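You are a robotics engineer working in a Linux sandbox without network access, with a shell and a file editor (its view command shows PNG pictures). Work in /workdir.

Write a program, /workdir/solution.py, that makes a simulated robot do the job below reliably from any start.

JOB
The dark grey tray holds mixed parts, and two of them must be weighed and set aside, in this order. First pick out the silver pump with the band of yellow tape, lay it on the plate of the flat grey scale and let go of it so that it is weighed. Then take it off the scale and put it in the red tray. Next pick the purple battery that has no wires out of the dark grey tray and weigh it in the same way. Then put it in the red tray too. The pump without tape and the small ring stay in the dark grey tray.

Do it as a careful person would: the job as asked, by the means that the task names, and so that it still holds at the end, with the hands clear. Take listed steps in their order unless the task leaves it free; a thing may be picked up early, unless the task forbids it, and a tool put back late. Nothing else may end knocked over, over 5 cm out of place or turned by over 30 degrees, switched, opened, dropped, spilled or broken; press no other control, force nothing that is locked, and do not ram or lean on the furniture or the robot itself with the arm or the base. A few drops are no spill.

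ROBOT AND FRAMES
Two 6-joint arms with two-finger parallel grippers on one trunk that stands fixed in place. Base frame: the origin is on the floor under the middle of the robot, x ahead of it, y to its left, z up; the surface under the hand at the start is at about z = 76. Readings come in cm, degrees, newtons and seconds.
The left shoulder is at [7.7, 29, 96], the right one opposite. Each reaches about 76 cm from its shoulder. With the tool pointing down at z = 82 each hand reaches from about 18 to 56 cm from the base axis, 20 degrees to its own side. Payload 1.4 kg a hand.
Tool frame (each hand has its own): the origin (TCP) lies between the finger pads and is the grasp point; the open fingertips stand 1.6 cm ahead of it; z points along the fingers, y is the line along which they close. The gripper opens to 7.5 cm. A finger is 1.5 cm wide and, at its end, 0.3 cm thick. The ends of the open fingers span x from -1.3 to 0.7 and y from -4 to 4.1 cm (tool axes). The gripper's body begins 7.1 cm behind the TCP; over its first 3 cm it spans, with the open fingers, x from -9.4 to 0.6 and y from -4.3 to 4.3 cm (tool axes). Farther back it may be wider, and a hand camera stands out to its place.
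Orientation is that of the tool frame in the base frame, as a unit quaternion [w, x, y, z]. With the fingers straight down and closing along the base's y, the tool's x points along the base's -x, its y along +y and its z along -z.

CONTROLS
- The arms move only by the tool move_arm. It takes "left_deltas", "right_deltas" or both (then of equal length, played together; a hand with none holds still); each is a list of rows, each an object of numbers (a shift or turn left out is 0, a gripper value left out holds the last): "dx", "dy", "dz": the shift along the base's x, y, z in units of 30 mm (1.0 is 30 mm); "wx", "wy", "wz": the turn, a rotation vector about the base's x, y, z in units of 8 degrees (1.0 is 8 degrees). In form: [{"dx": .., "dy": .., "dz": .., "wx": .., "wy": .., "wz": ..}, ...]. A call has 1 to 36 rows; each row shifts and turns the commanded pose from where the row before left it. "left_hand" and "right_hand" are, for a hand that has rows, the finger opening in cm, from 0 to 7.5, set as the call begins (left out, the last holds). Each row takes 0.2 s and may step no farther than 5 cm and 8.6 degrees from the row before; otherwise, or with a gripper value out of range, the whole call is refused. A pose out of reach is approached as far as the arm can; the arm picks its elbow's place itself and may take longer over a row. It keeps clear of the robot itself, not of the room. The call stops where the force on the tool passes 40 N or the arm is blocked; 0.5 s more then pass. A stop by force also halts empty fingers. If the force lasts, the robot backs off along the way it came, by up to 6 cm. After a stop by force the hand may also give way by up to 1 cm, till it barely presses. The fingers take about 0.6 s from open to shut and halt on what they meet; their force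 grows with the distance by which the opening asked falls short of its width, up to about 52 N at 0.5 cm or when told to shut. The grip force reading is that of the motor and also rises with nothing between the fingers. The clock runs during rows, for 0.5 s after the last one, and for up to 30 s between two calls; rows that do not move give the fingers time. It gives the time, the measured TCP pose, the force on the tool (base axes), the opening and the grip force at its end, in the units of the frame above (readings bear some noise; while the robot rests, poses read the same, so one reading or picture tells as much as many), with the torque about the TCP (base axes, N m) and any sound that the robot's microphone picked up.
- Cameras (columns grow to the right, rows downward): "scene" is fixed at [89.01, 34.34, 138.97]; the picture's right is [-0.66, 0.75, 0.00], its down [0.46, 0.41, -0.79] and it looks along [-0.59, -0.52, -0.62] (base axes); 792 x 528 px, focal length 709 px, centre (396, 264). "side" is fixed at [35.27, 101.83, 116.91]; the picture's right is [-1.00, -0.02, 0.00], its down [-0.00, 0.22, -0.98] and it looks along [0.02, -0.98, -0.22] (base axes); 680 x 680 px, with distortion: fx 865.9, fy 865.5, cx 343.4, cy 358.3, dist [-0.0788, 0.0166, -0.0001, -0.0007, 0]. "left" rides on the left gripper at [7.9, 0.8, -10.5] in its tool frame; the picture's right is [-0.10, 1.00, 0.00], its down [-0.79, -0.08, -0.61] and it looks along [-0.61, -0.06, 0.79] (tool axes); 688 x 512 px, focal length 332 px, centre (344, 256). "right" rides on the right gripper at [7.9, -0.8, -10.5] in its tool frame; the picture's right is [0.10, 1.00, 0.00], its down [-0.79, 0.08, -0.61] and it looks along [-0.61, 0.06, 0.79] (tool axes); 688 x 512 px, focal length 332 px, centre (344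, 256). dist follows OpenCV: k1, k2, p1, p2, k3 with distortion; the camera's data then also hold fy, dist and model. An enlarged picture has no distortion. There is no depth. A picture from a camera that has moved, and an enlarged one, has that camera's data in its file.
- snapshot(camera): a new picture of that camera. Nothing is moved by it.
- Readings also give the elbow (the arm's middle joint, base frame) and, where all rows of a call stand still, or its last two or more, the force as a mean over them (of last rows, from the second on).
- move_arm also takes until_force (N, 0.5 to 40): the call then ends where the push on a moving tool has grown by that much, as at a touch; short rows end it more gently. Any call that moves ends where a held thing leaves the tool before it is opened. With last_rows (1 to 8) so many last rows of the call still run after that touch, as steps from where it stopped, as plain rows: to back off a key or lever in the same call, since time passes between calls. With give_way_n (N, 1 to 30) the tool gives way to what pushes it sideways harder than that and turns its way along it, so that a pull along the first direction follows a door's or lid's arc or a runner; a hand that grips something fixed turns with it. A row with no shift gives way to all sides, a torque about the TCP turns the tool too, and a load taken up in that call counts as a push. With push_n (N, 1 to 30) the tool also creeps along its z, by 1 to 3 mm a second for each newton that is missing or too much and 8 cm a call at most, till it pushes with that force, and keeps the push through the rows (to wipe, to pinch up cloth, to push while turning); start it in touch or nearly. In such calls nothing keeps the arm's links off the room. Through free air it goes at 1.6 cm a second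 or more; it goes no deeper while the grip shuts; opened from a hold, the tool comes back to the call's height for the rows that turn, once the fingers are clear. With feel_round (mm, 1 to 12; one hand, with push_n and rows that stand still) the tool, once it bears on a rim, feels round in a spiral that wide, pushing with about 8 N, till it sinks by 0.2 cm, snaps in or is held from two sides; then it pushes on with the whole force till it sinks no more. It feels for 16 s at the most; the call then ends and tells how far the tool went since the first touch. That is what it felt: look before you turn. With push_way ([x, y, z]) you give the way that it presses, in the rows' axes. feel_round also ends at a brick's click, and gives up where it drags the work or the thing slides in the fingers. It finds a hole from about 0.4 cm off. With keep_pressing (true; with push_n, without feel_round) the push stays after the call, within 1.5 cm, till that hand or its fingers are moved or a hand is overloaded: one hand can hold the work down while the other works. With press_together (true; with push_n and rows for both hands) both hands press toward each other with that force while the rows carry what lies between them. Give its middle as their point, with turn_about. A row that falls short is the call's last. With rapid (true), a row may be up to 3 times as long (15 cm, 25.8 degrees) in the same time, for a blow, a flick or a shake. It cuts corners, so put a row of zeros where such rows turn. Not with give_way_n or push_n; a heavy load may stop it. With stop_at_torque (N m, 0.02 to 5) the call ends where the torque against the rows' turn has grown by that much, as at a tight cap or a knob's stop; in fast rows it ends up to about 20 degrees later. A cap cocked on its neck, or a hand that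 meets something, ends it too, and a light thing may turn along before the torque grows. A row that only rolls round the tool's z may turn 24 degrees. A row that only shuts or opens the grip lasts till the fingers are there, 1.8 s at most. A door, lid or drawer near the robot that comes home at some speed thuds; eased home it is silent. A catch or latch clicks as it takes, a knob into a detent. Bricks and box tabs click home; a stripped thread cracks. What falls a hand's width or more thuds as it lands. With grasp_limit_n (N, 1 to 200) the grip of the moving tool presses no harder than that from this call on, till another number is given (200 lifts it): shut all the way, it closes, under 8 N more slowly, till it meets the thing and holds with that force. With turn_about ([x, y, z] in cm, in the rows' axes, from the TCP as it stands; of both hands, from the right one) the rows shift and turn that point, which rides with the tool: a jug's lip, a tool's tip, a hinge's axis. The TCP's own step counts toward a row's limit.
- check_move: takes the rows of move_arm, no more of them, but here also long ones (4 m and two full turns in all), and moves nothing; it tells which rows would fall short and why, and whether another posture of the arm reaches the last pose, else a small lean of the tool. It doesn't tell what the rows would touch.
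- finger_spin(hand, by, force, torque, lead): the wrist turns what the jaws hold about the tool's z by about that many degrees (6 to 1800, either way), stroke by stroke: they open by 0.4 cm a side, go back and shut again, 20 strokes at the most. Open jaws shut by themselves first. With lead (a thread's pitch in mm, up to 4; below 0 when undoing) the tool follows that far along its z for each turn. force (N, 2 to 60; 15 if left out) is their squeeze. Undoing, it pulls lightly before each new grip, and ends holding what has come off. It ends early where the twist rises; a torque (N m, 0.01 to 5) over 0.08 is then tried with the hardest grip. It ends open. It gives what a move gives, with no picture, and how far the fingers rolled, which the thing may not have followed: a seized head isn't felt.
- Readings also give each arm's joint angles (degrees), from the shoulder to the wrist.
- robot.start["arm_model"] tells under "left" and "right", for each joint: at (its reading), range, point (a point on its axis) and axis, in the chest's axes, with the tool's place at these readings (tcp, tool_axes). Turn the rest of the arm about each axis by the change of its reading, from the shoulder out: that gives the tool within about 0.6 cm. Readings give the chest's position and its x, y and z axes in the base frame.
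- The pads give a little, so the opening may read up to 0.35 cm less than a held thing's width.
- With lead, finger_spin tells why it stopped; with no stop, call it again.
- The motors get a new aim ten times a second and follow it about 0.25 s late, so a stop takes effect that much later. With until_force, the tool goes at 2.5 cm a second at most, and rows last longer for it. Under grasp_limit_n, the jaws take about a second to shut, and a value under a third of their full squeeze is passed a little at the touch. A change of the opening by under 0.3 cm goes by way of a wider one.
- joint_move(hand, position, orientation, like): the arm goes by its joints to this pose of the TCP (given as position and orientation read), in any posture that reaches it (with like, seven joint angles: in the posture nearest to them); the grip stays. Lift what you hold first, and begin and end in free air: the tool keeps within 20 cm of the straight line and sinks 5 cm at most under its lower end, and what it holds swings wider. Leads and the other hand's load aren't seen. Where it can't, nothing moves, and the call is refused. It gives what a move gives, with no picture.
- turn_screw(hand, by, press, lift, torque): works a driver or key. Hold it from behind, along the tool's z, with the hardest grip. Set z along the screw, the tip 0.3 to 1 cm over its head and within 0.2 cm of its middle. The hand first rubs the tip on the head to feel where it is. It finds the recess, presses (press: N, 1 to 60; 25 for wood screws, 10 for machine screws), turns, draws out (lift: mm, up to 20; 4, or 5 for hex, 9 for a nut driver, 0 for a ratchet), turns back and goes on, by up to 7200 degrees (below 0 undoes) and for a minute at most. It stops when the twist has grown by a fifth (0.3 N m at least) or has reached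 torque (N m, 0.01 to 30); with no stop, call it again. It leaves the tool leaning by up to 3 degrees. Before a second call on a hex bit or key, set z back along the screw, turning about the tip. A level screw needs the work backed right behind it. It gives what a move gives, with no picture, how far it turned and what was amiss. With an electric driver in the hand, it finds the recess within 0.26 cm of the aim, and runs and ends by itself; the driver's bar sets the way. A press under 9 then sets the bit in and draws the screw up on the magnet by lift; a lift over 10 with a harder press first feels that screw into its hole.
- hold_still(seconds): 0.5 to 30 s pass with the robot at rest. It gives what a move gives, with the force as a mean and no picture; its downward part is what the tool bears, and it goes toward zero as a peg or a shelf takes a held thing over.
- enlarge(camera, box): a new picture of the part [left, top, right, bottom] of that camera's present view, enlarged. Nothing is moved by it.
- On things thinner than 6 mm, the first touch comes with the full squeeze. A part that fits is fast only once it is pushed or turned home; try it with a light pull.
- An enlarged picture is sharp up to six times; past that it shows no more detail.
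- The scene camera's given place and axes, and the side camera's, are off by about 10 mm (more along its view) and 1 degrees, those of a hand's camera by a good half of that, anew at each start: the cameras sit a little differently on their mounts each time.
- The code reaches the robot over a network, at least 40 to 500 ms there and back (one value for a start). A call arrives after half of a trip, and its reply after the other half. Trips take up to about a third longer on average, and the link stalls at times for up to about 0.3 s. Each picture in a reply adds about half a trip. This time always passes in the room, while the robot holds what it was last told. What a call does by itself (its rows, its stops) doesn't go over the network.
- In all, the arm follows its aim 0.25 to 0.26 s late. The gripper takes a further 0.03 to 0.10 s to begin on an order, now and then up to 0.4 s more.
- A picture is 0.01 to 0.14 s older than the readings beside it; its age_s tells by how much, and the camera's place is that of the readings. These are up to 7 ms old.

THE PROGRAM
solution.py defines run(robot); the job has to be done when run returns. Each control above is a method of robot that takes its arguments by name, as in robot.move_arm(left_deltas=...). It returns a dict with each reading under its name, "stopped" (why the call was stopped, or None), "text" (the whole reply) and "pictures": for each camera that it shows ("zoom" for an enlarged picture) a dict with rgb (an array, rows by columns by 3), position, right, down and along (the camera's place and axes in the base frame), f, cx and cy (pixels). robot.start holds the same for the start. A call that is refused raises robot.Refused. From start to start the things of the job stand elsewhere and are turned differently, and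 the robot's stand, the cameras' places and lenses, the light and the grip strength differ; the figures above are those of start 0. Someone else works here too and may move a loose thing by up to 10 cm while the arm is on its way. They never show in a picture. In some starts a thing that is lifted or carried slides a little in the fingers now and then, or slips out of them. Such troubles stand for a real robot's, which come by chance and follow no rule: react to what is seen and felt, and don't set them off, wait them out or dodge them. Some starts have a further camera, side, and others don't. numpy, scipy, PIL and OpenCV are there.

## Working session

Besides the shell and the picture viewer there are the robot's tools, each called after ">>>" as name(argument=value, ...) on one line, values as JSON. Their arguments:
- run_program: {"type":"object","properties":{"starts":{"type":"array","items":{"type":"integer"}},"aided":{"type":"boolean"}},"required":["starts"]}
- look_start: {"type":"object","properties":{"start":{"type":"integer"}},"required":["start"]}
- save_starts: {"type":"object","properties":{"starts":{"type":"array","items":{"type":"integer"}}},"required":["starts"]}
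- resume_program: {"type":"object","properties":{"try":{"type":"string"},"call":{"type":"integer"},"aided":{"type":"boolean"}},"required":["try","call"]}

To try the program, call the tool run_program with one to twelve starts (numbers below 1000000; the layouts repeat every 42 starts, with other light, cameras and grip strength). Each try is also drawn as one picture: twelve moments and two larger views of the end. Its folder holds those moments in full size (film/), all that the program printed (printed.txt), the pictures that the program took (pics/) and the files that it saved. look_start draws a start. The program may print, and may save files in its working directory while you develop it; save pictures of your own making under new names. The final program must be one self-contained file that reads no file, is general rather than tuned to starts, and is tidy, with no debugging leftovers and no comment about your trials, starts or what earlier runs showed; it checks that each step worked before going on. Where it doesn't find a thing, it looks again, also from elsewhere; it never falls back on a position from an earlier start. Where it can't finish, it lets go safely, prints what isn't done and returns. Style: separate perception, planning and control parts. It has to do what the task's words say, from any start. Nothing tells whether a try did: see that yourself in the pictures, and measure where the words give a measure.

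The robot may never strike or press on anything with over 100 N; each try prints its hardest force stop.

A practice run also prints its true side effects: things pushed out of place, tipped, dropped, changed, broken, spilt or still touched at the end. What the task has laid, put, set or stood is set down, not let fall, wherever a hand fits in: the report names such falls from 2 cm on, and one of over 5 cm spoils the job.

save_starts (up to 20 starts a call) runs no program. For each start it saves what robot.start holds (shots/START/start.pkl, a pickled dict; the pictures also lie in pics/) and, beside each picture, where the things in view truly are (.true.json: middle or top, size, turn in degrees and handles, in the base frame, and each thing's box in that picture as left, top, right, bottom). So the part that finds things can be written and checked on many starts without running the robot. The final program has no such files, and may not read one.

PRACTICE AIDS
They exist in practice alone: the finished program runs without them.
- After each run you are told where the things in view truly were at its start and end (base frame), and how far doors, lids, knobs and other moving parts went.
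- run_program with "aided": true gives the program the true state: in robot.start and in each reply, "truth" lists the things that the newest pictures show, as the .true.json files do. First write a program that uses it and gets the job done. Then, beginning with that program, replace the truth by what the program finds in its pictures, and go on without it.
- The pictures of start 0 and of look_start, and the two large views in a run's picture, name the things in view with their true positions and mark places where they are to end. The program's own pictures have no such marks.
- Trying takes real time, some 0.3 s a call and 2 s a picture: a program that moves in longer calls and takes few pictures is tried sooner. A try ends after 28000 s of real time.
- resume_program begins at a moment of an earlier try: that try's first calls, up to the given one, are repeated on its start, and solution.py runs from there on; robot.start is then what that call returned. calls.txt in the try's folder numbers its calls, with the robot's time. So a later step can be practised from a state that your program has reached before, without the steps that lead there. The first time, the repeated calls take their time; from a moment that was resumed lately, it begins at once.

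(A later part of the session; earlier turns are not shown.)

```bash
cd /workdir; cat src/30_perception.py
```

```text
# ======================================================================================================
# Perception
# ======================================================================================================

View = namedtuple('View', 'picture placing outline probes')
Fit = namedtuple('Fit', 'change support tint shown score')
Sighting = namedtuple('Sighting', 'holder local point score')
HAND_SHARE = np.array([0, 0, 1, 1, 1, 0])


class Picture:
    """A hand camera's picture, with its edges and colours."""
    DIRECTIONS = 12

    def __init__(self, shot):
        self.smooth = cv2.GaussianBlur(shot['rgb'].astype(np.float32), (0, 0), 0.8)
        self.height, self.width = self.smooth.shape[:2]
        self.focal, self.centre = shot['f'], np.array([shot['cx'], shot['cy']]) - 0.5
        self.reported = pose(np.column_stack([shot['right'], shot['down'], shot['along']]), shot['position'])
        self.hidden = np.zeros((self.height, self.width), bool)
        level = 16 * np.sqrt(self.smooth + 8)
        self.gx = cv2.Sobel(level, cv2.CV_32F, 1, 0, scale=1 / 8)
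        self.gy = cv2.Sobel(level, cv2.CV_32F, 0, 1, scale=1 / 8)
        xx, yy, xy = (self.gx ** 2).mean(2), (self.gy ** 2).mean(2), (self.gx * self.gy).mean(2)
        self.contrast, self.angle = np.sqrt(xx + yy), np.arctan2(2 * xy, xx - yy) / 2
        self.faint = max(1.5, 2 * float(np.median(self.contrast)))
        dx, dy = [(16 * self.contrast * part(self.angle)).astype(np.int16) for part in (np.cos, np.sin)]
        self.edges = cv2.Canny(dx, dy, 16 * self.faint, 32 * self.faint, L2gradient=True) > 0

    def masked(self, hidden):
        """The same picture with more pixels left out."""
        other = object.__new__(Picture)
        other.__dict__ = {**self.__dict__, 'hidden': self.hidden | hidden}
        other.__dict__.pop('edge_distance', None)
        return other

    @cached_property
    def edge_distance(self):
        """For each direction, the distance from every pixel to the nearest edge of that direction."""
        maps = np.empty((self.DIRECTIONS, self.height, self.width), np.float32)
        rows, columns = np.nonzero(self.edges & ~self.hidden)
        for k in range(self.DIRECTIONS):
            alike = np.cos(2 * (self.angle[rows, columns] - k * np.pi / self.DIRECTIONS)) > np.cos(np.radians(32))
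            blank = np.ones((self.height, self.width), np.uint8)
            blank[rows[alike], columns[alike]] = 0
            maps[k] = np.minimum(cv2.distanceTransform(blank, cv2.DIST_L2, 3), 999)
        return maps

    @cached_property
    def colours(self):
        """For each colour that matters, how surely each pixel has it (0 to 1)."""
        r, g, b = cv2.split(self.smooth)
        total = r + g + b + 30
        green = ramp((g - r) / total, 0.02, 0.08) * ramp((g - b) / total, -0.06, -0.02)
        grey = (1 - green) * (1 - ramp((np.maximum(r, b) - np.minimum(r, b)) / total, 0.1, 0.16))
        maps = {'green': green, 'grey': grey, 'pale': grey * ramp(total / 3, 70, 110),
                'red': ramp((r - np.maximum(g, b)) / total, 0.1, 0.18)}
        maps['yellow'] = ramp((np.minimum(r, g) - b) / (r + 30), 0.2, 0.36) * ((g > 0.62 * r) & (r > 0.88 * g))
        maps['purple'] = ramp((b - g) / (b + 30), 0.07, 0.15) * ((r > g) & (b > 0.85 * r))
        return maps | {'not ' + name: 1 - image for name, image in maps.items()}

    def pixels(self, points):
        """Pixel places of points given in the camera's frame."""
        return self.centre + self.focal * points[..., :2] / np.maximum(points[..., 2:], 0.5)

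    def on_level(self, camera, pixels, z):
        """The points at height z that these pixels show."""
        rays = np.c_[(pixels - self.centre) / self.focal, np.ones(len(pixels))] @ camera[:3, :3].T
        return camera[:3, 3] + rays * (z - camera[2, 3]) / np.minimum(rays[:, 2:], -1e-3)

    def index(self, pixels):
        """Row, column and visibility of pixel places."""
        column = np.clip(pixels[..., 0] + 0.5, 0, self.width - 1).astype(int)
        row = np.clip(pixels[..., 1] + 0.5, 0, self.height - 1).astype(int)
        inside = (column > 1) & (column < self.width - 2) & (row > 1) & (row < self.height - 2)
        return row, column, inside & ~self.hidden[row, column]

    def cover(self, placing, lumps, margin):
        """Mask of the pixels that these convex pieces take up."""
        mask = np.zeros((self.height, self.width), np.uint8)
        for lump in lumps:
            pixels = np.clip(self.pixels(apply(placing, lump)), -4000, 4000)
            cv2.fillConvexPoly(mask, cv2.convexHull(np.rint(pixels).astype(np.int32)), 1)
        return cv2.dilate(mask, np.ones((2 * margin + 1,) * 2, np.uint8)) > 0

    def draw(self, placing, outline):
        """Pixel places and edge normals of an outline that `placing` puts into the camera's frame."""
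        here = self.pixels(apply(placing, outline[:, :3]))
        ahead = self.pixels(apply(placing, outline[:, :3] + 0.05 * outline[:, 3:])) - here
        return here, unit(ahead[..., ::-1] * [1, -1])

    def nearness(self, placing, outline, reach):
        """For each outline point, how near an edge of its direction lies (0 to 1), and whether it is in view."""
        here, normal = self.draw(placing, outline)
        row, column, seen = self.index(here)
        k = np.rint(np.arctan2(normal[..., 1], normal[..., 0]) * self.DIRECTIONS / np.pi).astype(int)
        near = 1 / (1 + (self.edge_distance[k % self.DIRECTIONS, row, column] / reach) ** 2)
        return np.where(seen, near, 0.4), seen

    def tint(self, placing, probes, unseen=0.5):
        """How well the probes' points have their colours (0 to 1)."""
        shares = [np.zeros(placing.shape[:-2])] if not probes else []
        for points, image in probes:
            row, column, seen = self.index(self.pixels(apply(placing, points)))
            weight = np.where(seen, 1, unseen)
            shares.append((weight * np.where(seen, image[row, column], 0.5)).sum(-1) / (weight.sum(-1) + 0.01))
        return np.mean(shares, 0)

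    def edge_offsets(self, here, normal, reach):
        """Signed distance along each normal to the likeliest edge, and that edge's weight."""
        steps = np.arange(-2 * reach - 1, 2 * reach + 1.01, 0.5)
        probe = np.clip(here[:, None] + steps[:, None] * normal[:, None], -9, 9999).astype(np.float32)
        gx, gy = [cv2.remap(g, probe[..., 0], probe[..., 1], cv2.INTER_CUBIC) for g in (self.gx, self.gy)]
        nx, ny = normal[:, 0, None, None], normal[:, 1, None, None]
        across = np.sqrt(((gx * nx + gy * ny) ** 2).mean(2))
        along = np.sqrt(((gy * nx - gx * ny) ** 2).mean(2))
        before, middle, after = across[:, :-2], across[:, 1:-1], across[:, 2:]
        peak = (middle > before) & (middle >= after) & (middle > self.faint) & (middle > 2 * along[:, 1:-1])
        place = steps[1:-1] + 0.25 * (after - before) / np.maximum(2 * middle - before - after, 1e-6)
        weight = peak * middle / (middle + 3 * self.faint) / (1 + (place / reach) ** 2) ** 2
        each, best = np.arange(len(here)), weight.argmax(1)
        weight = weight[each, best] * self.index(here)[2]
        return np.where(weight > 0, place[each, best], 0), weight


def agreement(views, changes, reach):
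    """How well the edges and colours agree with each of the changed poses."""
    total = 0
    for picture, placing, outline, probes in views:
        poses = placing(changes)
        total = total + picture.nearness(poses, outline, reach)[0].mean(-1) + 0.6 * picture.tint(poses, probes)
    return total / len(views)


def fit(views, spread, rounds=9, crowd=400):
    """The likeliest change of a pose, given the edges and colours in some pictures.

    In each view, placing(changes) gives the shape's poses in the camera's frame. `spread` is the size of
    change expected beforehand. An annealed random search is followed by least squares.
    """
    spread = np.asarray(spread, float)
    size, rng = len(spread), np.random.default_rng(0)

    def slopes(view, change):
        trials = change + np.vstack([np.zeros(size), 0.01 * np.diag(spread)])
        here, normal = view.picture.draw(view.placing(trials), view.outline)
        return here[0], normal[0], 100 * ((here[1:] - here[0]) * normal[0]).sum(-1).T

    def rate(changes, reach):
        return agreement(views, changes, reach) - 0.004 * ((changes / spread) ** 2).sum(-1)

    def polish(change):
        for reach in (2, 1.5, 1.2, 1, 1):
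            stiffness, pull = np.eye(size), -change / spread
            for view in views:
                here, normal, slope = slopes(view, change)
                offset, weight = view.picture.edge_offsets(here, normal, reach)
                stiffness = stiffness + 0.5 * slope.T @ (slope * weight[:, None])
                pull = pull + 0.5 * slope.T @ (offset * weight)
            change = change + spread * np.linalg.solve(stiffness, pull)
        near, seen = np.hstack([view.picture.nearness(view.placing(change), view.outline, 1.5) for view in views])
        tint = np.mean([view.picture.tint(view.placing(change), view.probes, unseen=0.01) for view in views])
        return Fit(change, (near > 0.5).sum() / max(seen.sum(), 20), tint, seen.mean(), rate(change, 1.0))

    moves = []
    for view in views:
        here, _, slope = slopes(view, np.zeros(size))
        moves.append(slope[view.picture.index(here)[2]])
    moves = np.vstack(moves)
    if len(moves) < 12:
        return Fit(np.zeros(size), 0.0, 0.0, 0.0, 0.0)
    metric = moves.T @ moves / len(moves)
    changes = spread * rng.normal(size=(3 * crowd, size)) * rng.uniform(0.3, 1.4, (3 * crowd, 1))
    for reach in np.geomspace(np.clip(0.35 * np.sqrt(np.trace(metric)), 2, 12), 1.5, rounds):
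        best = changes[np.argsort(-rate(changes, reach))[:crowd // 10]]
        shake = np.linalg.cholesky(inv(metric * size / reach ** 2 + 4 * np.eye(size)))
        steps = rng.normal(size=(crowd, size)) @ shake.T * rng.uniform(0.3, 1.8, (crowd, 1))
        changes = np.vstack([best, np.repeat(best, 10, 0) + spread * steps])
    leaders = changes[np.argsort(-rate(changes, 1.5))[:24:6]]
    return max(map(polish, leaders), key=lambda result: result.score)


def towards(places, eye):
    """The poses of a cylinder, rolled so that their z points to the eye."""
    x, position = places[..., :3, 0], places[..., :3, 3]
    y = unit(np.cross(eye - position, x))
    return pose(np.stack([x, y, np.cross(x, y)], -1), position)


def lying(change):
    """Transform for [x, y, z, yaw, pitch]."""
    return flat_pose(*np.moveaxis(change[..., :4], -1, 0)) @ spin(1, change[..., 4])


class Eye:
    """A hand's camera. It knows how it sits on the gripper, and how far the hand is off its readings."""

    def __init__(self, tool, picture):
        self.reported_mount = self.mount = inv(tool) @ picture.reported
        self.error = np.zeros(6)
        self.anchor = self.anchored_at = None

    def read_tool(self, picture):
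        return picture.reported @ inv(self.reported_mount)

    def camera(self, picture):
        return corrected(self.read_tool(picture), self.error) @ self.mount

    def calibrate(self, pictures):
        """Finds the camera's true place from the wide-open fingers in its pictures."""
        def placing(change):
            return inv(corrected(self.reported_mount, change))

        result = fit([View(picture, placing, finger_outline(WIDE_OPEN), []) for picture in pictures],
                     [0.5, 0.5, 0.5, 0.35, 0.35, 0.35])
        self.mount = corrected(self.reported_mount, result.change)
        return result.support > 0.7

    def past_gripper(self, picture, opening):
        return picture.masked(picture.cover(inv(self.mount), gripper_lumps(opening), 3))

    # ---- trays and scale ----

    def _fit_fixture(self, picture, fixture, guess, looseness):
        """Fits the hand's error in height and tilt together with the fixture's place and heading."""
        tool = self.read_tool(picture)
        distance, angle = apart(tool, self.anchored_at) if self.anchor else (99, 99)
        sag, tilt = min(0.55, 0.12 + 0.02 * distance + 0.004 * angle), min(2.5, 0.4 + 0.05 * distance + 0.02 * angle)
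        spread = np.hypot([sag, sag, sag, tilt, tilt, tilt], np.array([1, 1, 0, 0, 0, 3]) * looseness)
        eye = (inv(guess) @ self.camera(picture))[:3, 3]

        def placing(change):
            camera = corrected(tool, self.error + change * HAND_SHARE) @ self.mount
            return inv(camera) @ corrected(guess, change * (1 - HAND_SHARE))

        probes = [(points, picture.colours[colour]) for points, colour in fixture.probes(eye)]
        result = fit([View(picture, placing, fixture.outline(eye), probes)], spread)
        signature = [(points, picture.colours[colour]) for points, colour in fixture.signature(eye)]
        return result._replace(tint=picture.tint(placing(result.change), signature[:1], unseen=0.01))

    def _accept(self, picture, fixture, guess, result):
        self.error = self.error + result.change * HAND_SHARE
        self.anchor, self.anchored_at = fixture, self.read_tool(picture)
        fixture.place = corrected(guess, result.change * (1 - HAND_SHARE))

    def track(self, picture, fixture):
        """Finds a fixture near its known place, and corrects the hand's pose by it."""
        for looseness in (0.15, 0.9) if self.anchor is fixture else (0.9,):
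            result = self._fit_fixture(picture, fixture, fixture.place, looseness)
            if result.support > 0.62 and result.tint > 0.55 and result.shown > 0.2:
                self._accept(picture, fixture, fixture.place, result)
                return True
        return False

    def detect(self, picture, fixture):
        """Finds a fixture anywhere in the picture."""
        found = [(self._fit_fixture(picture, fixture, guess, 1.2), guess) for guess in self._scan(picture, fixture)]
        found = [(result, guess) for result, guess in found
                 if result.support > 0.8 and result.tint > 0.62 and result.shown > 0.62]
        if not found:
            return False
        result, guess = max(found, key=lambda entry: entry[0].score)
        known = fixture.place
        self._accept(picture, fixture, guess, result)
        if isinstance(fixture, Scale):
            reverse = self._button_contrast(picture, fixture) < 0
        else:
            reverse = known is not None and known[:3, 0] @ fixture.place[:3, 0] < 0
        if reverse:
            fixture.place = fixture.place @ spin(2, 180)
        return True

    def _scan(self, picture, fixture):
        """A few likely places for a fixture, by a coarse sweep over the bench."""
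        camera = self.camera(picture)
        middles = grid(np.arange(15, 80, 1.4), np.arange(-65, 65, 1.4), [BENCH_Z])
        middles = middles[norm(middles - camera[:3, 3], axis=1) < 75]
        above = np.array([0, 0, 40.0])
        signature = [(points, picture.colours[colour]) for points, colour in fixture.signature(above)]
        core = [(grid([-3.5, 0, 3.5], [-3.5, 0, 3.5], [fixture.height]), signature[0][1])]
        filled = picture.tint(inv(camera) @ pose(position=middles), core, unseen=1)
        middles = middles[np.argsort(-filled)[:min(2000, int((filled > 0.62).sum()))]]
        if not len(middles):
            return []
        spot, yaw = grid(np.arange(len(middles)), np.arange(0, 180, 9)).T
        places = flat_pose(*middles[spot.astype(int)].T, yaw)
        poses = inv(camera) @ places
        score = (picture.nearness(poses, fixture.ring(-0.1, step=1.2), 5)[0].mean(-1)
                 + picture.tint(poses, signature, unseen=1))
        guesses = []
        while len(guesses) < 3 and score.max() > 1.15:
            guesses.append(places[score.argmax()])
            score[norm(places[:, :3, 3] - guesses[-1][:3, 3], axis=1) < 4] = 0
        return guesses

    def _button_contrast(self, picture, scale):
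        """Above 0 if the dark tare button lies at the scale's -x end; unseen, it is taken to face the robot."""
        shades = []
        for place in (scale.place, scale.place @ spin(2, 180)):
            placing = inv(self.camera(picture)) @ place
            points = [rounded_box([size, size], 0.9 * size, 0, 0.3)[:, :3] + scale.button for size in (0.65, 1.7)]
            (row, column, seen), (ring_row, ring_column, _) = [picture.index(picture.pixels(apply(placing, each)))
                                                               for each in points]
            ratio = np.median(picture.smooth[row, column]) / (np.median(picture.smooth[ring_row, ring_column]) + 1)
            shades.append(ratio if seen.all() else 0.85)
        return shades[1] - shades[0] + 0.05 * scale.place[:2, 0] @ unit(scale.place[:2, 3])

    # ---- parts ----

    @staticmethod
    def _part_view(picture, camera, part, place):
        eye = camera[:3, 3]
        outline = part.outline(apply(inv(towards(place, eye)), eye[None])[0] if place.ndim == 2 else UP)
        return View(picture, lambda change: inv(camera) @ towards(place @ lying(change), eye), outline,
                    [(points, picture.colours[colour]) for points, colour in part.probes()])

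    @staticmethod
    def _patches(picture, part):
        """The largest patches of the part's colour: their middle pixels and their areas."""
        mask = ((picture.colours[part.colour] > 0.9) & ~picture.hidden).astype(np.uint8)
        mask = cv2.morphologyEx(mask, cv2.MORPH_CLOSE, np.ones((3, 3), np.uint8))
        _, _, stats, middles = cv2.connectedComponentsWithStats(mask)
        return [(middles[k], stats[k, cv2.CC_STAT_AREA]) for k in 1 + np.argsort(-stats[1:, cv2.CC_STAT_AREA])[:12]]

    def _within(self, picture, holder, fixtures):
        """The picture without what the trays' walls hide of a holder."""
        for tray in (each for each in fixtures if isinstance(each, Tray)):
            mouth = picture.cover(inv(self.camera(picture)) @ tray.place, [tray.ring(-tray.wall, step=0.2)[:, :3]], 0)
            picture = picture.masked(~mouth if tray is holder else mouth)
        return picture

    def track_part(self, picture, part, fixtures, sure_of_height=True, may_be_hidden=False):
        """Finds a part near its known place."""
        picture, camera = self._within(picture, part.holder, fixtures), self.camera(picture)
        level = abs(part.local[2, 0]) < 0.05 and sure_of_height
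        result = fit([self._part_view(picture, camera, part, part.place)],
                     [0.4, 0.4, 0.03 if level else 0.4, 5, 0.3 if level else 3])
        if result.shown < 0.25:
            return may_be_hidden
        if result.support < 0.4 or result.tint < 0.66:
            return False
        part.local = part.local @ lying(result.change)
        if level:
            part.local[2, 3] = (part.local[2, 3] + 3 * (part.holder.floor + part.radius)) / 4
        return True

    def detect_part(self, picture, part, holders):
        """All sightings of a part in the picture, the best first."""
        camera, sightings = self.camera(picture), []
        for pixel, area in self._patches(picture, part):
            holder = next(each for each in holders if self._shows(picture, pixel, each))
            height = BENCH_Z + holder.floor + part.radius
            spot = picture.on_level(camera, pixel[None], height + 0.3 * part.radius)[0]
            whole = 2 * part.radius * np.ptp(part.coloured) * (picture.focal / norm(spot - camera[:3, 3])) ** 2
            if not 0.08 * whole < area < 3 * whole or norm(spot - camera[:3, 3]) > 60 or any(
                    norm(each.point - spot[:2]) < 2.6 for each in sightings):
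                continue
            inside = self._within(picture, holder, holders)
            offsets = np.linspace(-1, 1, 7)
            dx, dy, yaw = grid(offsets, offsets, np.arange(0, 360 if part.nozzle else 180, 10)).T
            places = flat_pose(spot[0] + dx, spot[1] + dy, height, yaw) @ flat_pose(-np.mean(part.coloured), 0, 0, 0)
            score = agreement([self._part_view(inside, camera, part, places)], np.zeros(5), 3)
            trials = []
            for spread in ([0.35, 0.35, 0.03, 6, 0.3], [0.35, 0.35, 0.03, 6, 0.3], [0.7, 0.7, 0.8, 10, 10]):
                if len(trials) < 2:
                    guess = places[score.argmax()]
                    score[np.cos(np.radians(yaw - yaw[score.argmax()])) > 0.8] = 0
                else:
                    guess = max(trials, key=lambda trial: trial[0].score)[1]
                result = fit([self._part_view(inside, camera, part, guess)], spread, rounds=6, crowd=200)
                trials.append((result._replace(score=result.score - 0.25 * (len(trials) == 2)), guess))
            result, guess = max(trials, key=lambda trial: trial[0].score)
            place = guess @ lying(result.change)
            if result.support > 0.45 and result.tint > 0.68 and result.shown > 0.4 and not (
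                    holder is Bench and self._wired(picture, part, place, holders)):
                sightings.append(Sighting(holder, inv(holder.place) @ place, place[:2, 3], result.score))
        return sorted(sightings, key=lambda each: -each.score)

    def _shows(self, picture, pixel, holder):
        """Whether the pixel looks into this tray, or onto this scale or bench."""
        if holder is Bench:
            return True
        spot = picture.on_level(self.camera(picture), pixel[None], BENCH_Z + max(holder.height, holder.floor + 0.8))
        return bool((np.abs(apply(inv(holder.place), spot)[0, :2]) < holder.half).all())

    def _wired(self, picture, part, place, holders):
        """Whether a red lead starts at one of the part's ends."""
        camera = self.camera(picture)
        r, g, b = cv2.split(picture.smooth)
        lead = (r - np.maximum(g, b) > 0.12 * r + 6) & ~picture.hidden
        for tray in holders:
            if isinstance(tray, Tray):
                box = np.vstack([tray.ring(0.7, z)[:, :3] for z in (0, tray.height)])
                lead &= ~picture.cover(inv(camera) @ tray.place, [box], 2)
        ends = [part.skin([side * part.half, side * (part.half + 2)], np.arange(0, 360, 45), 0.2) for side in (1, -1)]
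        pixels_per_cm = picture.focal / norm(place[:3, 3] - camera[:3, 3])
        return not part.nozzle and (lead & picture.cover(inv(camera) @ place, ends, 1)).sum() > 0.04 * pixels_per_cm ** 2

    def held_part(self, picture, part, hold):
        """The tool's pose in the frame of the part that it holds; unchanged if the part can't be made out."""
        place = inv(hold)
        view = self._part_view(picture, self.mount, part, place)
        near, far = fit([view], [0.5, 0.06, 0.25, 1, 5]), fit([view], [1.2, 0.06, 0.6, 1, 16])
        result = far if far.score > near.score + 0.08 else near
        return inv(place @ lying(result.change)) if result.support > 0.5 and result.tint > 0.5 else hold

    def clutter(self, picture, part):
        """Points that cover whatever else lies round a part, in its holder's frame."""
        camera, holder = self.camera(picture), part.holder
        free = picture.hidden | picture.cover(inv(camera) @ part.place, part.lumps(), 5)
        for z in (holder.floor, holder.height) if isinstance(holder, Tray) else ():
            free |= ~picture.cover(inv(camera) @ holder.place, [holder.ring(-holder.wall - 0.35, z)[:, :3]], 0)
        edges = picture.edges & (picture.contrast > 5 * picture.faint) & ~free
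        pixels_per_cm = picture.focal / norm(part.place[:3, 3] - camera[:3, 3])
        disc = cv2.getStructuringElement(cv2.MORPH_ELLIPSE, (int(1.8 * pixels_per_cm) | 1,) * 2)
        _, blobs, stats, _ = cv2.connectedComponentsWithStats(cv2.morphologyEx(np.uint8(edges), cv2.MORPH_CLOSE, disc))
        rows, columns = np.nonzero((blobs > 0) & (stats[blobs, cv2.CC_STAT_AREA] > 0.5 * pixels_per_cm ** 2) & ~free)
        points = picture.on_level(camera, np.c_[columns, rows], BENCH_Z + holder.floor + 1.2)
        points = apply(inv(holder.place), points[norm(points - part.place[:3, 3], axis=1) < 8])
        return points[:0 if isinstance(holder, Scale) else None, :2]
```

```bash
cd /workdir; cat src/40_planning.py
```

```text
# ======================================================================================================
# Planning
# ======================================================================================================

DOWN = pose(np.diag([-1.0, 1.0, -1.0]))
BEAM_FRONT, BEAM_TOP = 16.5, 89.5
STRAIGHTEST_ELBOW = 24.0
# How far each joint trails its command, where that is regular enough to be made up for.
JOINT_PLAY = np.array([0.15, 0.72, 0.0, 0.0, 0.2, 0.2])
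JOINT_SAG = np.array([0.0, 0.1, 0.0, 0.0, 0.0, 0.0])
FINGER_GAPS = np.array([0.12, 0.27, 0.42, 0.57, 0.75])
YAWS = np.arange(0, 360, 90)
PITCHES = np.arange(0, 36, 5)

Grasp = namedtuple('Grasp', 'hand hold approach opening')


class Arm:
    """The kinematics of one arm: a turning base, three pitch joints and a two-joint wrist."""

    def __init__(self, model, chest):
        moving = [k for k, (low, high) in enumerate(model['range']) if high > low]
        self.low, self.high = np.array(model['range'])[moving].T
        self.low[2] = STRAIGHTEST_ELBOW
        self.rest = np.array(model['at'])[moving]
        self.points = points = apply(chest, np.array(model['point'])[moving])
        self.axes = axes = unit(np.array(model['axis'])[moving] @ chest[:3, :3].T)
        self.rest_tool = tool = chest @ pose(np.transpose(model['tool_axes']), model['tcp'])
        wrist = points[5] + axes[5] * ((points[4] - points[5]) @ axes[5])
        self.base, self.wrist_in_tool = points[0], apply(inv(tool), wrist[None])[0]
        outward = unit((wrist - self.base) * [1, 1, 0])
        across, plane = np.cross(UP, outward), outward + 1j * UP
        hinge = np.cross(tool[:3, 2], across)
        chain = (np.vstack([points[1:4], wrist]) - self.base) @ plane
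        self.shoulder, self.links = chain[0], np.diff(chain)
        self.hand_link = self.links[2] / (hinge @ plane)
        self.signs = np.sign([axes[0, 2], *(axes[1:4] @ -across), axes[4] @ hinge, axes[5] @ tool[:3, 2]])
        self.rest_angles = self._angles(tool)

    def _angles(self, tools):
        """Angles between the links. Places in the arm's upright plane are complex numbers."""
        wrist = tools[..., :3, :3] @ self.wrist_in_tool + tools[..., :3, 3] - self.base
        outward = unit(wrist * [1, 1, 0])
        across, plane = np.cross(UP, outward), outward + 1j * UP
        hinge = unit(np.cross(tools[..., :3, 2], across))
        hand = self.hand_link * (hinge * plane).sum(-1)
        span = (wrist * plane).sum(-1) - hand - self.shoulder
        upper, fore, length = abs(self.links[0]), abs(self.links[1]), abs(span)
        cosine = (upper ** 2 + length ** 2 - fore ** 2) / (2 * upper * length)
        upper_way = np.angle(span) + np.arccos(np.clip(cosine, -1, 1))
        fore_way = np.angle(span - upper * np.exp(1j * upper_way))
        return np.degrees(np.stack([
            np.arctan2(outward[..., 1], outward[..., 0]), upper_way, fore_way - upper_way, np.angle(hand) - fore_way,
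            np.arcsin(np.clip((tools[..., :3, 2] * across).sum(-1), -1, 1)),
            np.arctan2((tools[..., :3, 1] * hinge).sum(-1), -(tools[..., :3, 0] * hinge).sum(-1))], -1))

    def joints(self, tools):
        return self.rest + self.signs * (self._angles(tools) - self.rest_angles)

    def tools(self, joints):
        result = self.rest_tool
        for k in reversed(range(len(self.axes))):
            about = pose(turn(np.multiply.outer(joints[..., k] - self.rest[k], self.axes[k])), self.points[k])
            result = about @ pose(position=-self.points[k]) @ result
        return result

    def strain(self, tools):
        """A cost that is 0 well within reach and infinite out of it."""
        joints = self.joints(tools)
        margin = np.minimum(joints - self.low, self.high - joints)
        return np.where(margin.min(-1) < 8, np.inf, (ramp(-margin, -28, -8) ** 2).sum(-1))

    def drawn_in(self, tools):
        """The poses, moved towards the base wherever they would stretch the arm too far."""
        for _ in range(12):
            far = self.joints(tools)[:, 2:3] < STRAIGHTEST_ELBOW
            tools = shifted(tools, 0.25 * far * unit((self.base - tools[:, :3, 3]) * [1, 1, 0]))
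        return tools

    def taut(self, command, reading, step):
        """The command that takes up the joints' play for a step from the reading, without moving the tool yet."""
        commanded, here, there = self.joints(np.stack([command, reading, corrected(reading, step)]))
        way = np.sign(there - here)
        play = np.maximum(way * (here + way * JOINT_PLAY - JOINT_SAG - commanded), 0)
        taken_up = way * np.minimum(play, 2 * JOINT_PLAY) * ramp(np.abs(there - here), 0.04, 0.2)
        return corrected(command, difference(self.tools(commanded + taken_up), self.tools(commanded)))

    def raised(self, command, height):
        """The command raised by the shoulder alone, so that no other joint makes the tool dip first."""
        joints = self.joints(command)
        change = difference(self.tools(joints + np.eye(6)[1]), self.tools(joints))
        return corrected(command, change * height / change[2])

    def path(self, start, end, level, stride):
        """Poses from start to end along a straight line of the joints, arching up to the given level."""
        ends = np.clip(self.joints(np.stack([start, end])), self.low, self.high)
        share = np.linspace(0, 1, 200)[:, None]
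        line = self.tools(ends[0] + share * (ends[1] - ends[0]))
        line = corrected(line, (1 - share) * difference(start, line[0]) + share * difference(end, line[-1]))
        run = np.r_[0, np.cumsum(norm(np.diff(line[:, :2, 3], axis=0), axis=1))]
        arch = np.minimum(start[2, 3] + 2 * run, end[2, 3] + 2 * (run[-1] - run))
        line[:, 2, 3] = np.maximum(np.linspace(start[2, 3], end[2, 3], len(line)), np.minimum(arch, level))
        steps = difference(line[1:], line[:-1])
        effort = np.r_[0, np.cumsum(np.maximum(norm(steps[:, :3], axis=1), norm(steps[:, 3:], axis=1) / 2.2))]
        count = int(effort[-1] / stride) + 1
        return [*line[np.searchsorted(effort, effort[-1] * np.arange(1, count) / count)], end]


def pinch(clearance, enough):
    """A cost that grows as a clearance shrinks."""
    return 2.5 * np.maximum(enough - clearance, 0) ** 2


def touch(clearance, enough):
    """As `pinch`, with more where something would be touched."""
    return pinch(clearance, enough) + 3 * ramp(-clearance, -0.25, 0)


def body_cost(tools):
    """The cost of the camera or the gripper's body coming near the bench or the robot's own beam."""
    camera = apply(tools, CAMERA_IN_TOOL)[..., 0, :]
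    body = apply(tools, grid([0.6, -9.4], [-5, 5], [-6]))
    lowest = np.minimum(camera[..., 2] - CAMERA_RADIUS, body[..., 2].min(-1)) - BENCH_Z
    off_beam = signed_distance(camera[..., 0] - BEAM_FRONT, camera[..., 2] - BEAM_TOP) - CAMERA_RADIUS
    return np.where((off_beam < 1) | (lowest < 3), np.inf, 0.1 * pinch(lowest, 6) + 0.1 * pinch(off_beam, 4))


def sight_cost(tools, part):
    """The cost of a tray's wall hiding the part from the hand's camera."""
    if not isinstance(part.holder, Tray):
        return 0.0
    tray, middle = part.holder, part.local[:3, 3]
    sight = apply(inv(tray.place) @ tools, CAMERA_IN_TOOL)[:, 0] - middle
    at_rim = middle + sight * (tray.height - middle[2]) / np.maximum(sight[:, 2:], 0.5)
    return ramp((np.abs(at_rim[:, :2]) - tray.half).max(1), -0.5, 2.5)


def clutter_distance(points, holder, clutter):
    """How near the low ones among some points come to the clutter in or on a holder, seen from above."""
    if not len(clutter):
        return 3.0
    local = apply(inv(holder.place), points)
    near = cKDTree(clutter).query(local[..., :2], distance_upper_bound=3)[0]
    return np.where(local[..., 2] < holder.floor + 2.6, near, 3).min(-1)


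def lift_way(tool):
    """The step that raises the tool by 1 cm without moving it across its fingers."""
    way = UP - tool[2, 1] * tool[:3, 1]
    return way / way[2]


def hold_poses(part, yaw, offset, pitch, roll=0.0):
    """Tool poses in a lying part's frame, with the fingers as deep as the floor allows at that roll.

    With a yaw of 90 or 270 the fingers close on the part's ends, and stay above its nozzle.
    """
    pitched, rolled = np.radians(pitch), np.radians(np.abs(roll))
    depth = (0.2 * part.radius + 0.33 - (part.radius + 0.4) * np.sin(rolled)) / np.cos(rolled)
    beyond = (depth - FINGER[0, 2] * np.sin(pitched)) / np.cos(pitched)
    beyond = np.where(yaw % 180 * part.nozzle > 0, -NOZZLE_RADIUS, beyond)
    lean = flat_pose(offset, 0, 0, 0) @ spin(1, -pitch)
    return spin(2, yaw) @ lean @ DOWN @ flat_pose(0, 0, beyond - FINGERTIP, 0)


class Planner:
    """Chooses views, grasps and spots by their cost in reach and clearance."""

    def __init__(self, hands, scene):
        self.hands, self.scene = hands, scene

    def view(self, point, distance, side, in_use):
        """The hand and the tool pose for a steep look at a point, preferably from `side` degrees round."""
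        pitch, swing, above, stretch = grid(np.arange(-15, 41, 5), np.arange(-60, 61, 20), [8, 13, 18], [1, 1.15, 1.3]).T
        sight = np.c_[0 * above, -np.sin(np.radians(above)), np.cos(np.radians(above))]
        choices = []
        for hand in self.hands:
            bearing = np.degrees(np.arctan2(*(point - hand.arm.base)[1::-1]))
            tools = shifted(spin(2, bearing + swing) @ spin(1, -pitch) @ DOWN, point)
            tools = tools @ pose(position=-apply(hand.eye.mount, (distance * stretch)[:, None] * sight))
            ray = unit(point - apply(tools, CAMERA_IN_TOOL)[:, 0])
            cost = (hand.strain(tools) + 6 * (1 + ray[:, 2]) + (stretch - 1) + 0.01 * np.abs(above - 18)
                    + 0.01 * np.abs(swing - side) + 0.4 * (hand is not in_use)
                    + np.where(tools[:, 2, 3] < BENCH_Z + 10.5, np.inf, 0))
            if hand.load or not in_use.load:
                choices.append((cost.min(), hand, tools[cost.argmin()]))
        cost, hand, tool = min(choices, key=lambda choice: choice[0])
        return (hand, tool) if np.isfinite(cost) else (None, None)

    def clearance(self, points, part, holder):
        """How far points lie from everything but the part itself."""
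        distances = [each.distance(apply(inv(each.place), points), each is holder) for each in self.scene.fixtures
                     if each.place is not None and (each is not holder or isinstance(each, Tray))]
        distances += [other.distance(apply(inv(other.place), points)) for other in self.scene.parts
                      if other is not part and other.holder is holder]
        return np.min(distances + [np.full(points.shape[:-1], 9.0)], 0)

    def finger_costs(self, tools, hold, part, holder, gaps, clutter=()):
        """The cost of each finger standing open by each of the gaps, by finger and gap."""
        costs = []
        for side in (1, -1):
            for gap in gaps:
                points = apply(tools @ flat_pose(0, side * (part.grip_half(hold) + gap), 0, 0), finger_skin(side))
                cost = touch(self.clearance(points, part, holder).min(-1), 0.75) + 0.55 * pinch(gap, 0.7)
                costs.append(cost + 0.7 * touch(clutter_distance(points, holder, clutter), 0.8))
        return np.reshape(costs, (2, len(gaps)) + tools.shape[:-2])

    def camera_cost(self, tools, part):
        """The cost of the hand's camera coming near a tray or the scale."""
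        return touch(self.clearance(apply(tools, CAMERA_IN_TOOL)[..., 0, :], part, Bench) - CAMERA_RADIUS, 1.2)

    def widest_opening(self, hand, part):
        """How far the fingers can open round a part before they come near something else."""
        half = part.grip_half(hand.hold)
        fingers = np.vstack([finger_skin(side) + [0, side * half, 0] for side in (1, -1)])
        room = self.clearance(apply(hand.place, fingers), part, part.holder).min()
        return 2 * (half + np.clip(0.6 * room, 0, 1.5))

    def spots(self, part, goal):
        """The places where the part can lie on the goal, and their costs."""
        x, y, yaw = grid(np.arange(-4.8, 4.9, 1.2), np.arange(-4.8, 4.9, 1.2), np.arange(0, 360, 15)).T
        middle = goal.plate_middle if isinstance(goal, Scale) else np.zeros(2)
        local = flat_pose(middle[0] + x, middle[1] + y, goal.floor + part.radius, yaw)
        ends = apply(local, part.axis_points())
        if isinstance(goal, Scale):
            margin = (goal.plate_half - np.abs(ends[..., :2] - middle)).min((1, 2)) - part.radius
            cost = np.where(margin < 1.6 * part.radius, np.inf, 0.05 * pinch(margin, 4))
        else:
            margin = self.clearance(apply(goal.place, ends), part, goal).min(1) - part.radius
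            cost = np.where(margin < 0.5, np.inf, 0.25 * pinch(margin, 1.8))
            if part is not self.scene.parts[-1]:
                cost = cost + 0.3 * (1 - ramp(np.abs(ends[..., 1].mean(1)), 0, 1.2)) + 0.2 * np.abs(local[:, 1, 0])
        return goal.place @ local[np.isfinite(cost)], cost[np.isfinite(cost)]

    def layings(self, hand, part, goal, hold, spots):
        """The tool poses that lay a held part on the spots with some roll, and their costs, by spot and roll."""
        rolls = np.array([0, -8, 8, -16, 16])
        tools = spots[:, None] @ spin(0, rolls) @ hold
        cost = np.maximum(hand.strain(tools), hand.strain(shifted(tools, 6 * UP))) + (rolls / 16) ** 2 * 0.7
        if isinstance(goal, Tray):
            near = np.isfinite(cost)
            fingers = self.finger_costs(tools[near], hold, part, goal, [0.3])
            cost[near] += fingers.sum((0, 1)) + self.camera_cost(tools[near], part)
        return tools, cost

    def later_costs(self, part, goal, spots):
        """For each spot on the scale, the cost of going on from there to the red tray."""
        least = np.full(len(spots), 9.0)
        if goal is self.scene.scale:
            last_spots, last_costs = self.spots(part, self.scene.target)
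            for hand in self.hands:
                for yaw, pitch in grid(YAWS[::2], PITCHES[1::2]):
                    hold = hold_poses(part, yaw, 0, pitch)
                    onward = self.layings(hand, part, self.scene.target, hold, last_spots)[1] + last_costs[:, None]
                    cost = np.maximum(hand.strain(spots @ hold), hand.strain(shifted(spots @ hold, 6 * UP)))
                    least = np.minimum(least, cost + 0.4 * (pitch / 35) ** 2 + onward.min(initial=np.inf))
        return least - least.min(initial=9.0)

    def grasp(self, part, goal, clutter, misses):
        """The best grasp for taking the part to the goal, or None. `misses` are tool poses tried in vain."""
        yaw, pitch, step, roll = grid(YAWS, PITCHES, np.arange(-4, 5), np.arange(-15, 16, 5)).T
        by_ends = yaw % 180 > 0
        offset = step * np.where(by_ends, 0.1, 0.18 * part.half)
        holds = hold_poses(part, yaw, offset, pitch, roll)
        tools = part.place @ spin(0, roll) @ holds
        fingers = self.finger_costs(tools, holds, part, part.holder, FINGER_GAPS, clutter)
        pairs = fingers[0][:, None] + fingers[1] + 1.5 * np.subtract.outer(FINGER_GAPS, FINGER_GAPS)[..., None] ** 2
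        comfort = (pairs.min((0, 1)) + sight_cost(tools, part) + self.camera_cost(tools, part)
                   + np.where(by_ends, 3 + 3 * offset ** 2, 0.25 * offset ** 2)
                   + 0.4 * (pitch / 35) ** 2 + 0.5 * (roll / 15) ** 2)
        for miss in misses:
            comfort += np.exp(-((difference(tools, miss) / [2, 2, 2, 30, 30, 30]) ** 2).sum(-1))
        care = 3 if part.holder is self.scene.source else 1
        spots, spot_costs = self.spots(part, goal)
        spot_costs = spot_costs + self.later_costs(part, goal, spots)
        choices = []
        for hand in self.hands:
            cost = care * (comfort + hand.strain(tools) / 2 + hand.strain(shifted(tools, 6 * UP)) / 2)
            for kind in grid(YAWS, PITCHES):
                alike = (yaw == kind[0]) & (pitch == kind[1])
                if np.isfinite(cost[alike]).any():
                    onward = self.layings(hand, part, goal, hold_poses(part, kind[0], 0, kind[1]), spots)[1]
                    cost[alike] += (onward + spot_costs[:, None]).min(initial=np.inf)
            choices.append((cost.min(), hand, cost.argmin()))
        cost, hand, k = min(choices, key=lambda choice: choice[0])
        if not np.isfinite(cost):
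            return None
        gaps = grid(FINGER_GAPS, FINGER_GAPS)[pairs[..., k].argmin()]
        approach = spin(0, roll[k]) @ holds[k] @ flat_pose(0, (gaps[0] - gaps[1]) / 2, 0, 0)
        return Grasp(hand, holds[k], approach, 2 * part.grip_half(holds[k]) + gaps.sum())

    def escape(self, hand, clutter):
        """The level shift along the finger pads that takes a gripped part clear of its neighbours."""
        part, steps = hand.load, np.linspace(-1.6, 1.6, 9)
        shifts = np.outer(steps, unit(np.cross(hand.place[:3, 1], UP)))
        skin = part.skin(np.linspace(-part.half, part.half + part.nozzle, 12), [-90, 0, 90])
        body = apply(shifted(part.place, shifts), skin)
        fingers = self.finger_costs(shifted(hand.place, shifts), hand.hold, part, part.holder, [0], clutter)
        cost = (pinch(self.clearance(body, part, part.holder).min(-1), 1.0) + fingers.sum((0, 1))
                + 0.5 * pinch(clutter_distance(body, part.holder, clutter), 2.4))
        return shifts[np.argmin(cost + 0.1 * np.abs(steps))]

    def laying(self, hand, part, goal):
        """The part's pose in the goal's frame on laying it there, level if the arm allows it; or None."""
        spots, spot_costs = self.spots(part, goal)
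        spot_costs = spot_costs + self.later_costs(part, goal, spots)
        for tilt in (0, 7, -7, 14, -14):
            tilted = shifted(spots @ spin(1, tilt), part.half * abs(np.sin(np.radians(tilt))) * UP)
            tools, cost = self.layings(hand, part, goal, hand.hold, tilted)
            cost = cost + spot_costs[:, None] + 0.002 * norm(difference(tools, hand.place)[..., 3:], axis=-1)
            if np.isfinite(cost).any():
                return inv(goal.place) @ tools[np.unravel_index(cost.argmin(), cost.shape)] @ inv(hand.hold)
        return None
```

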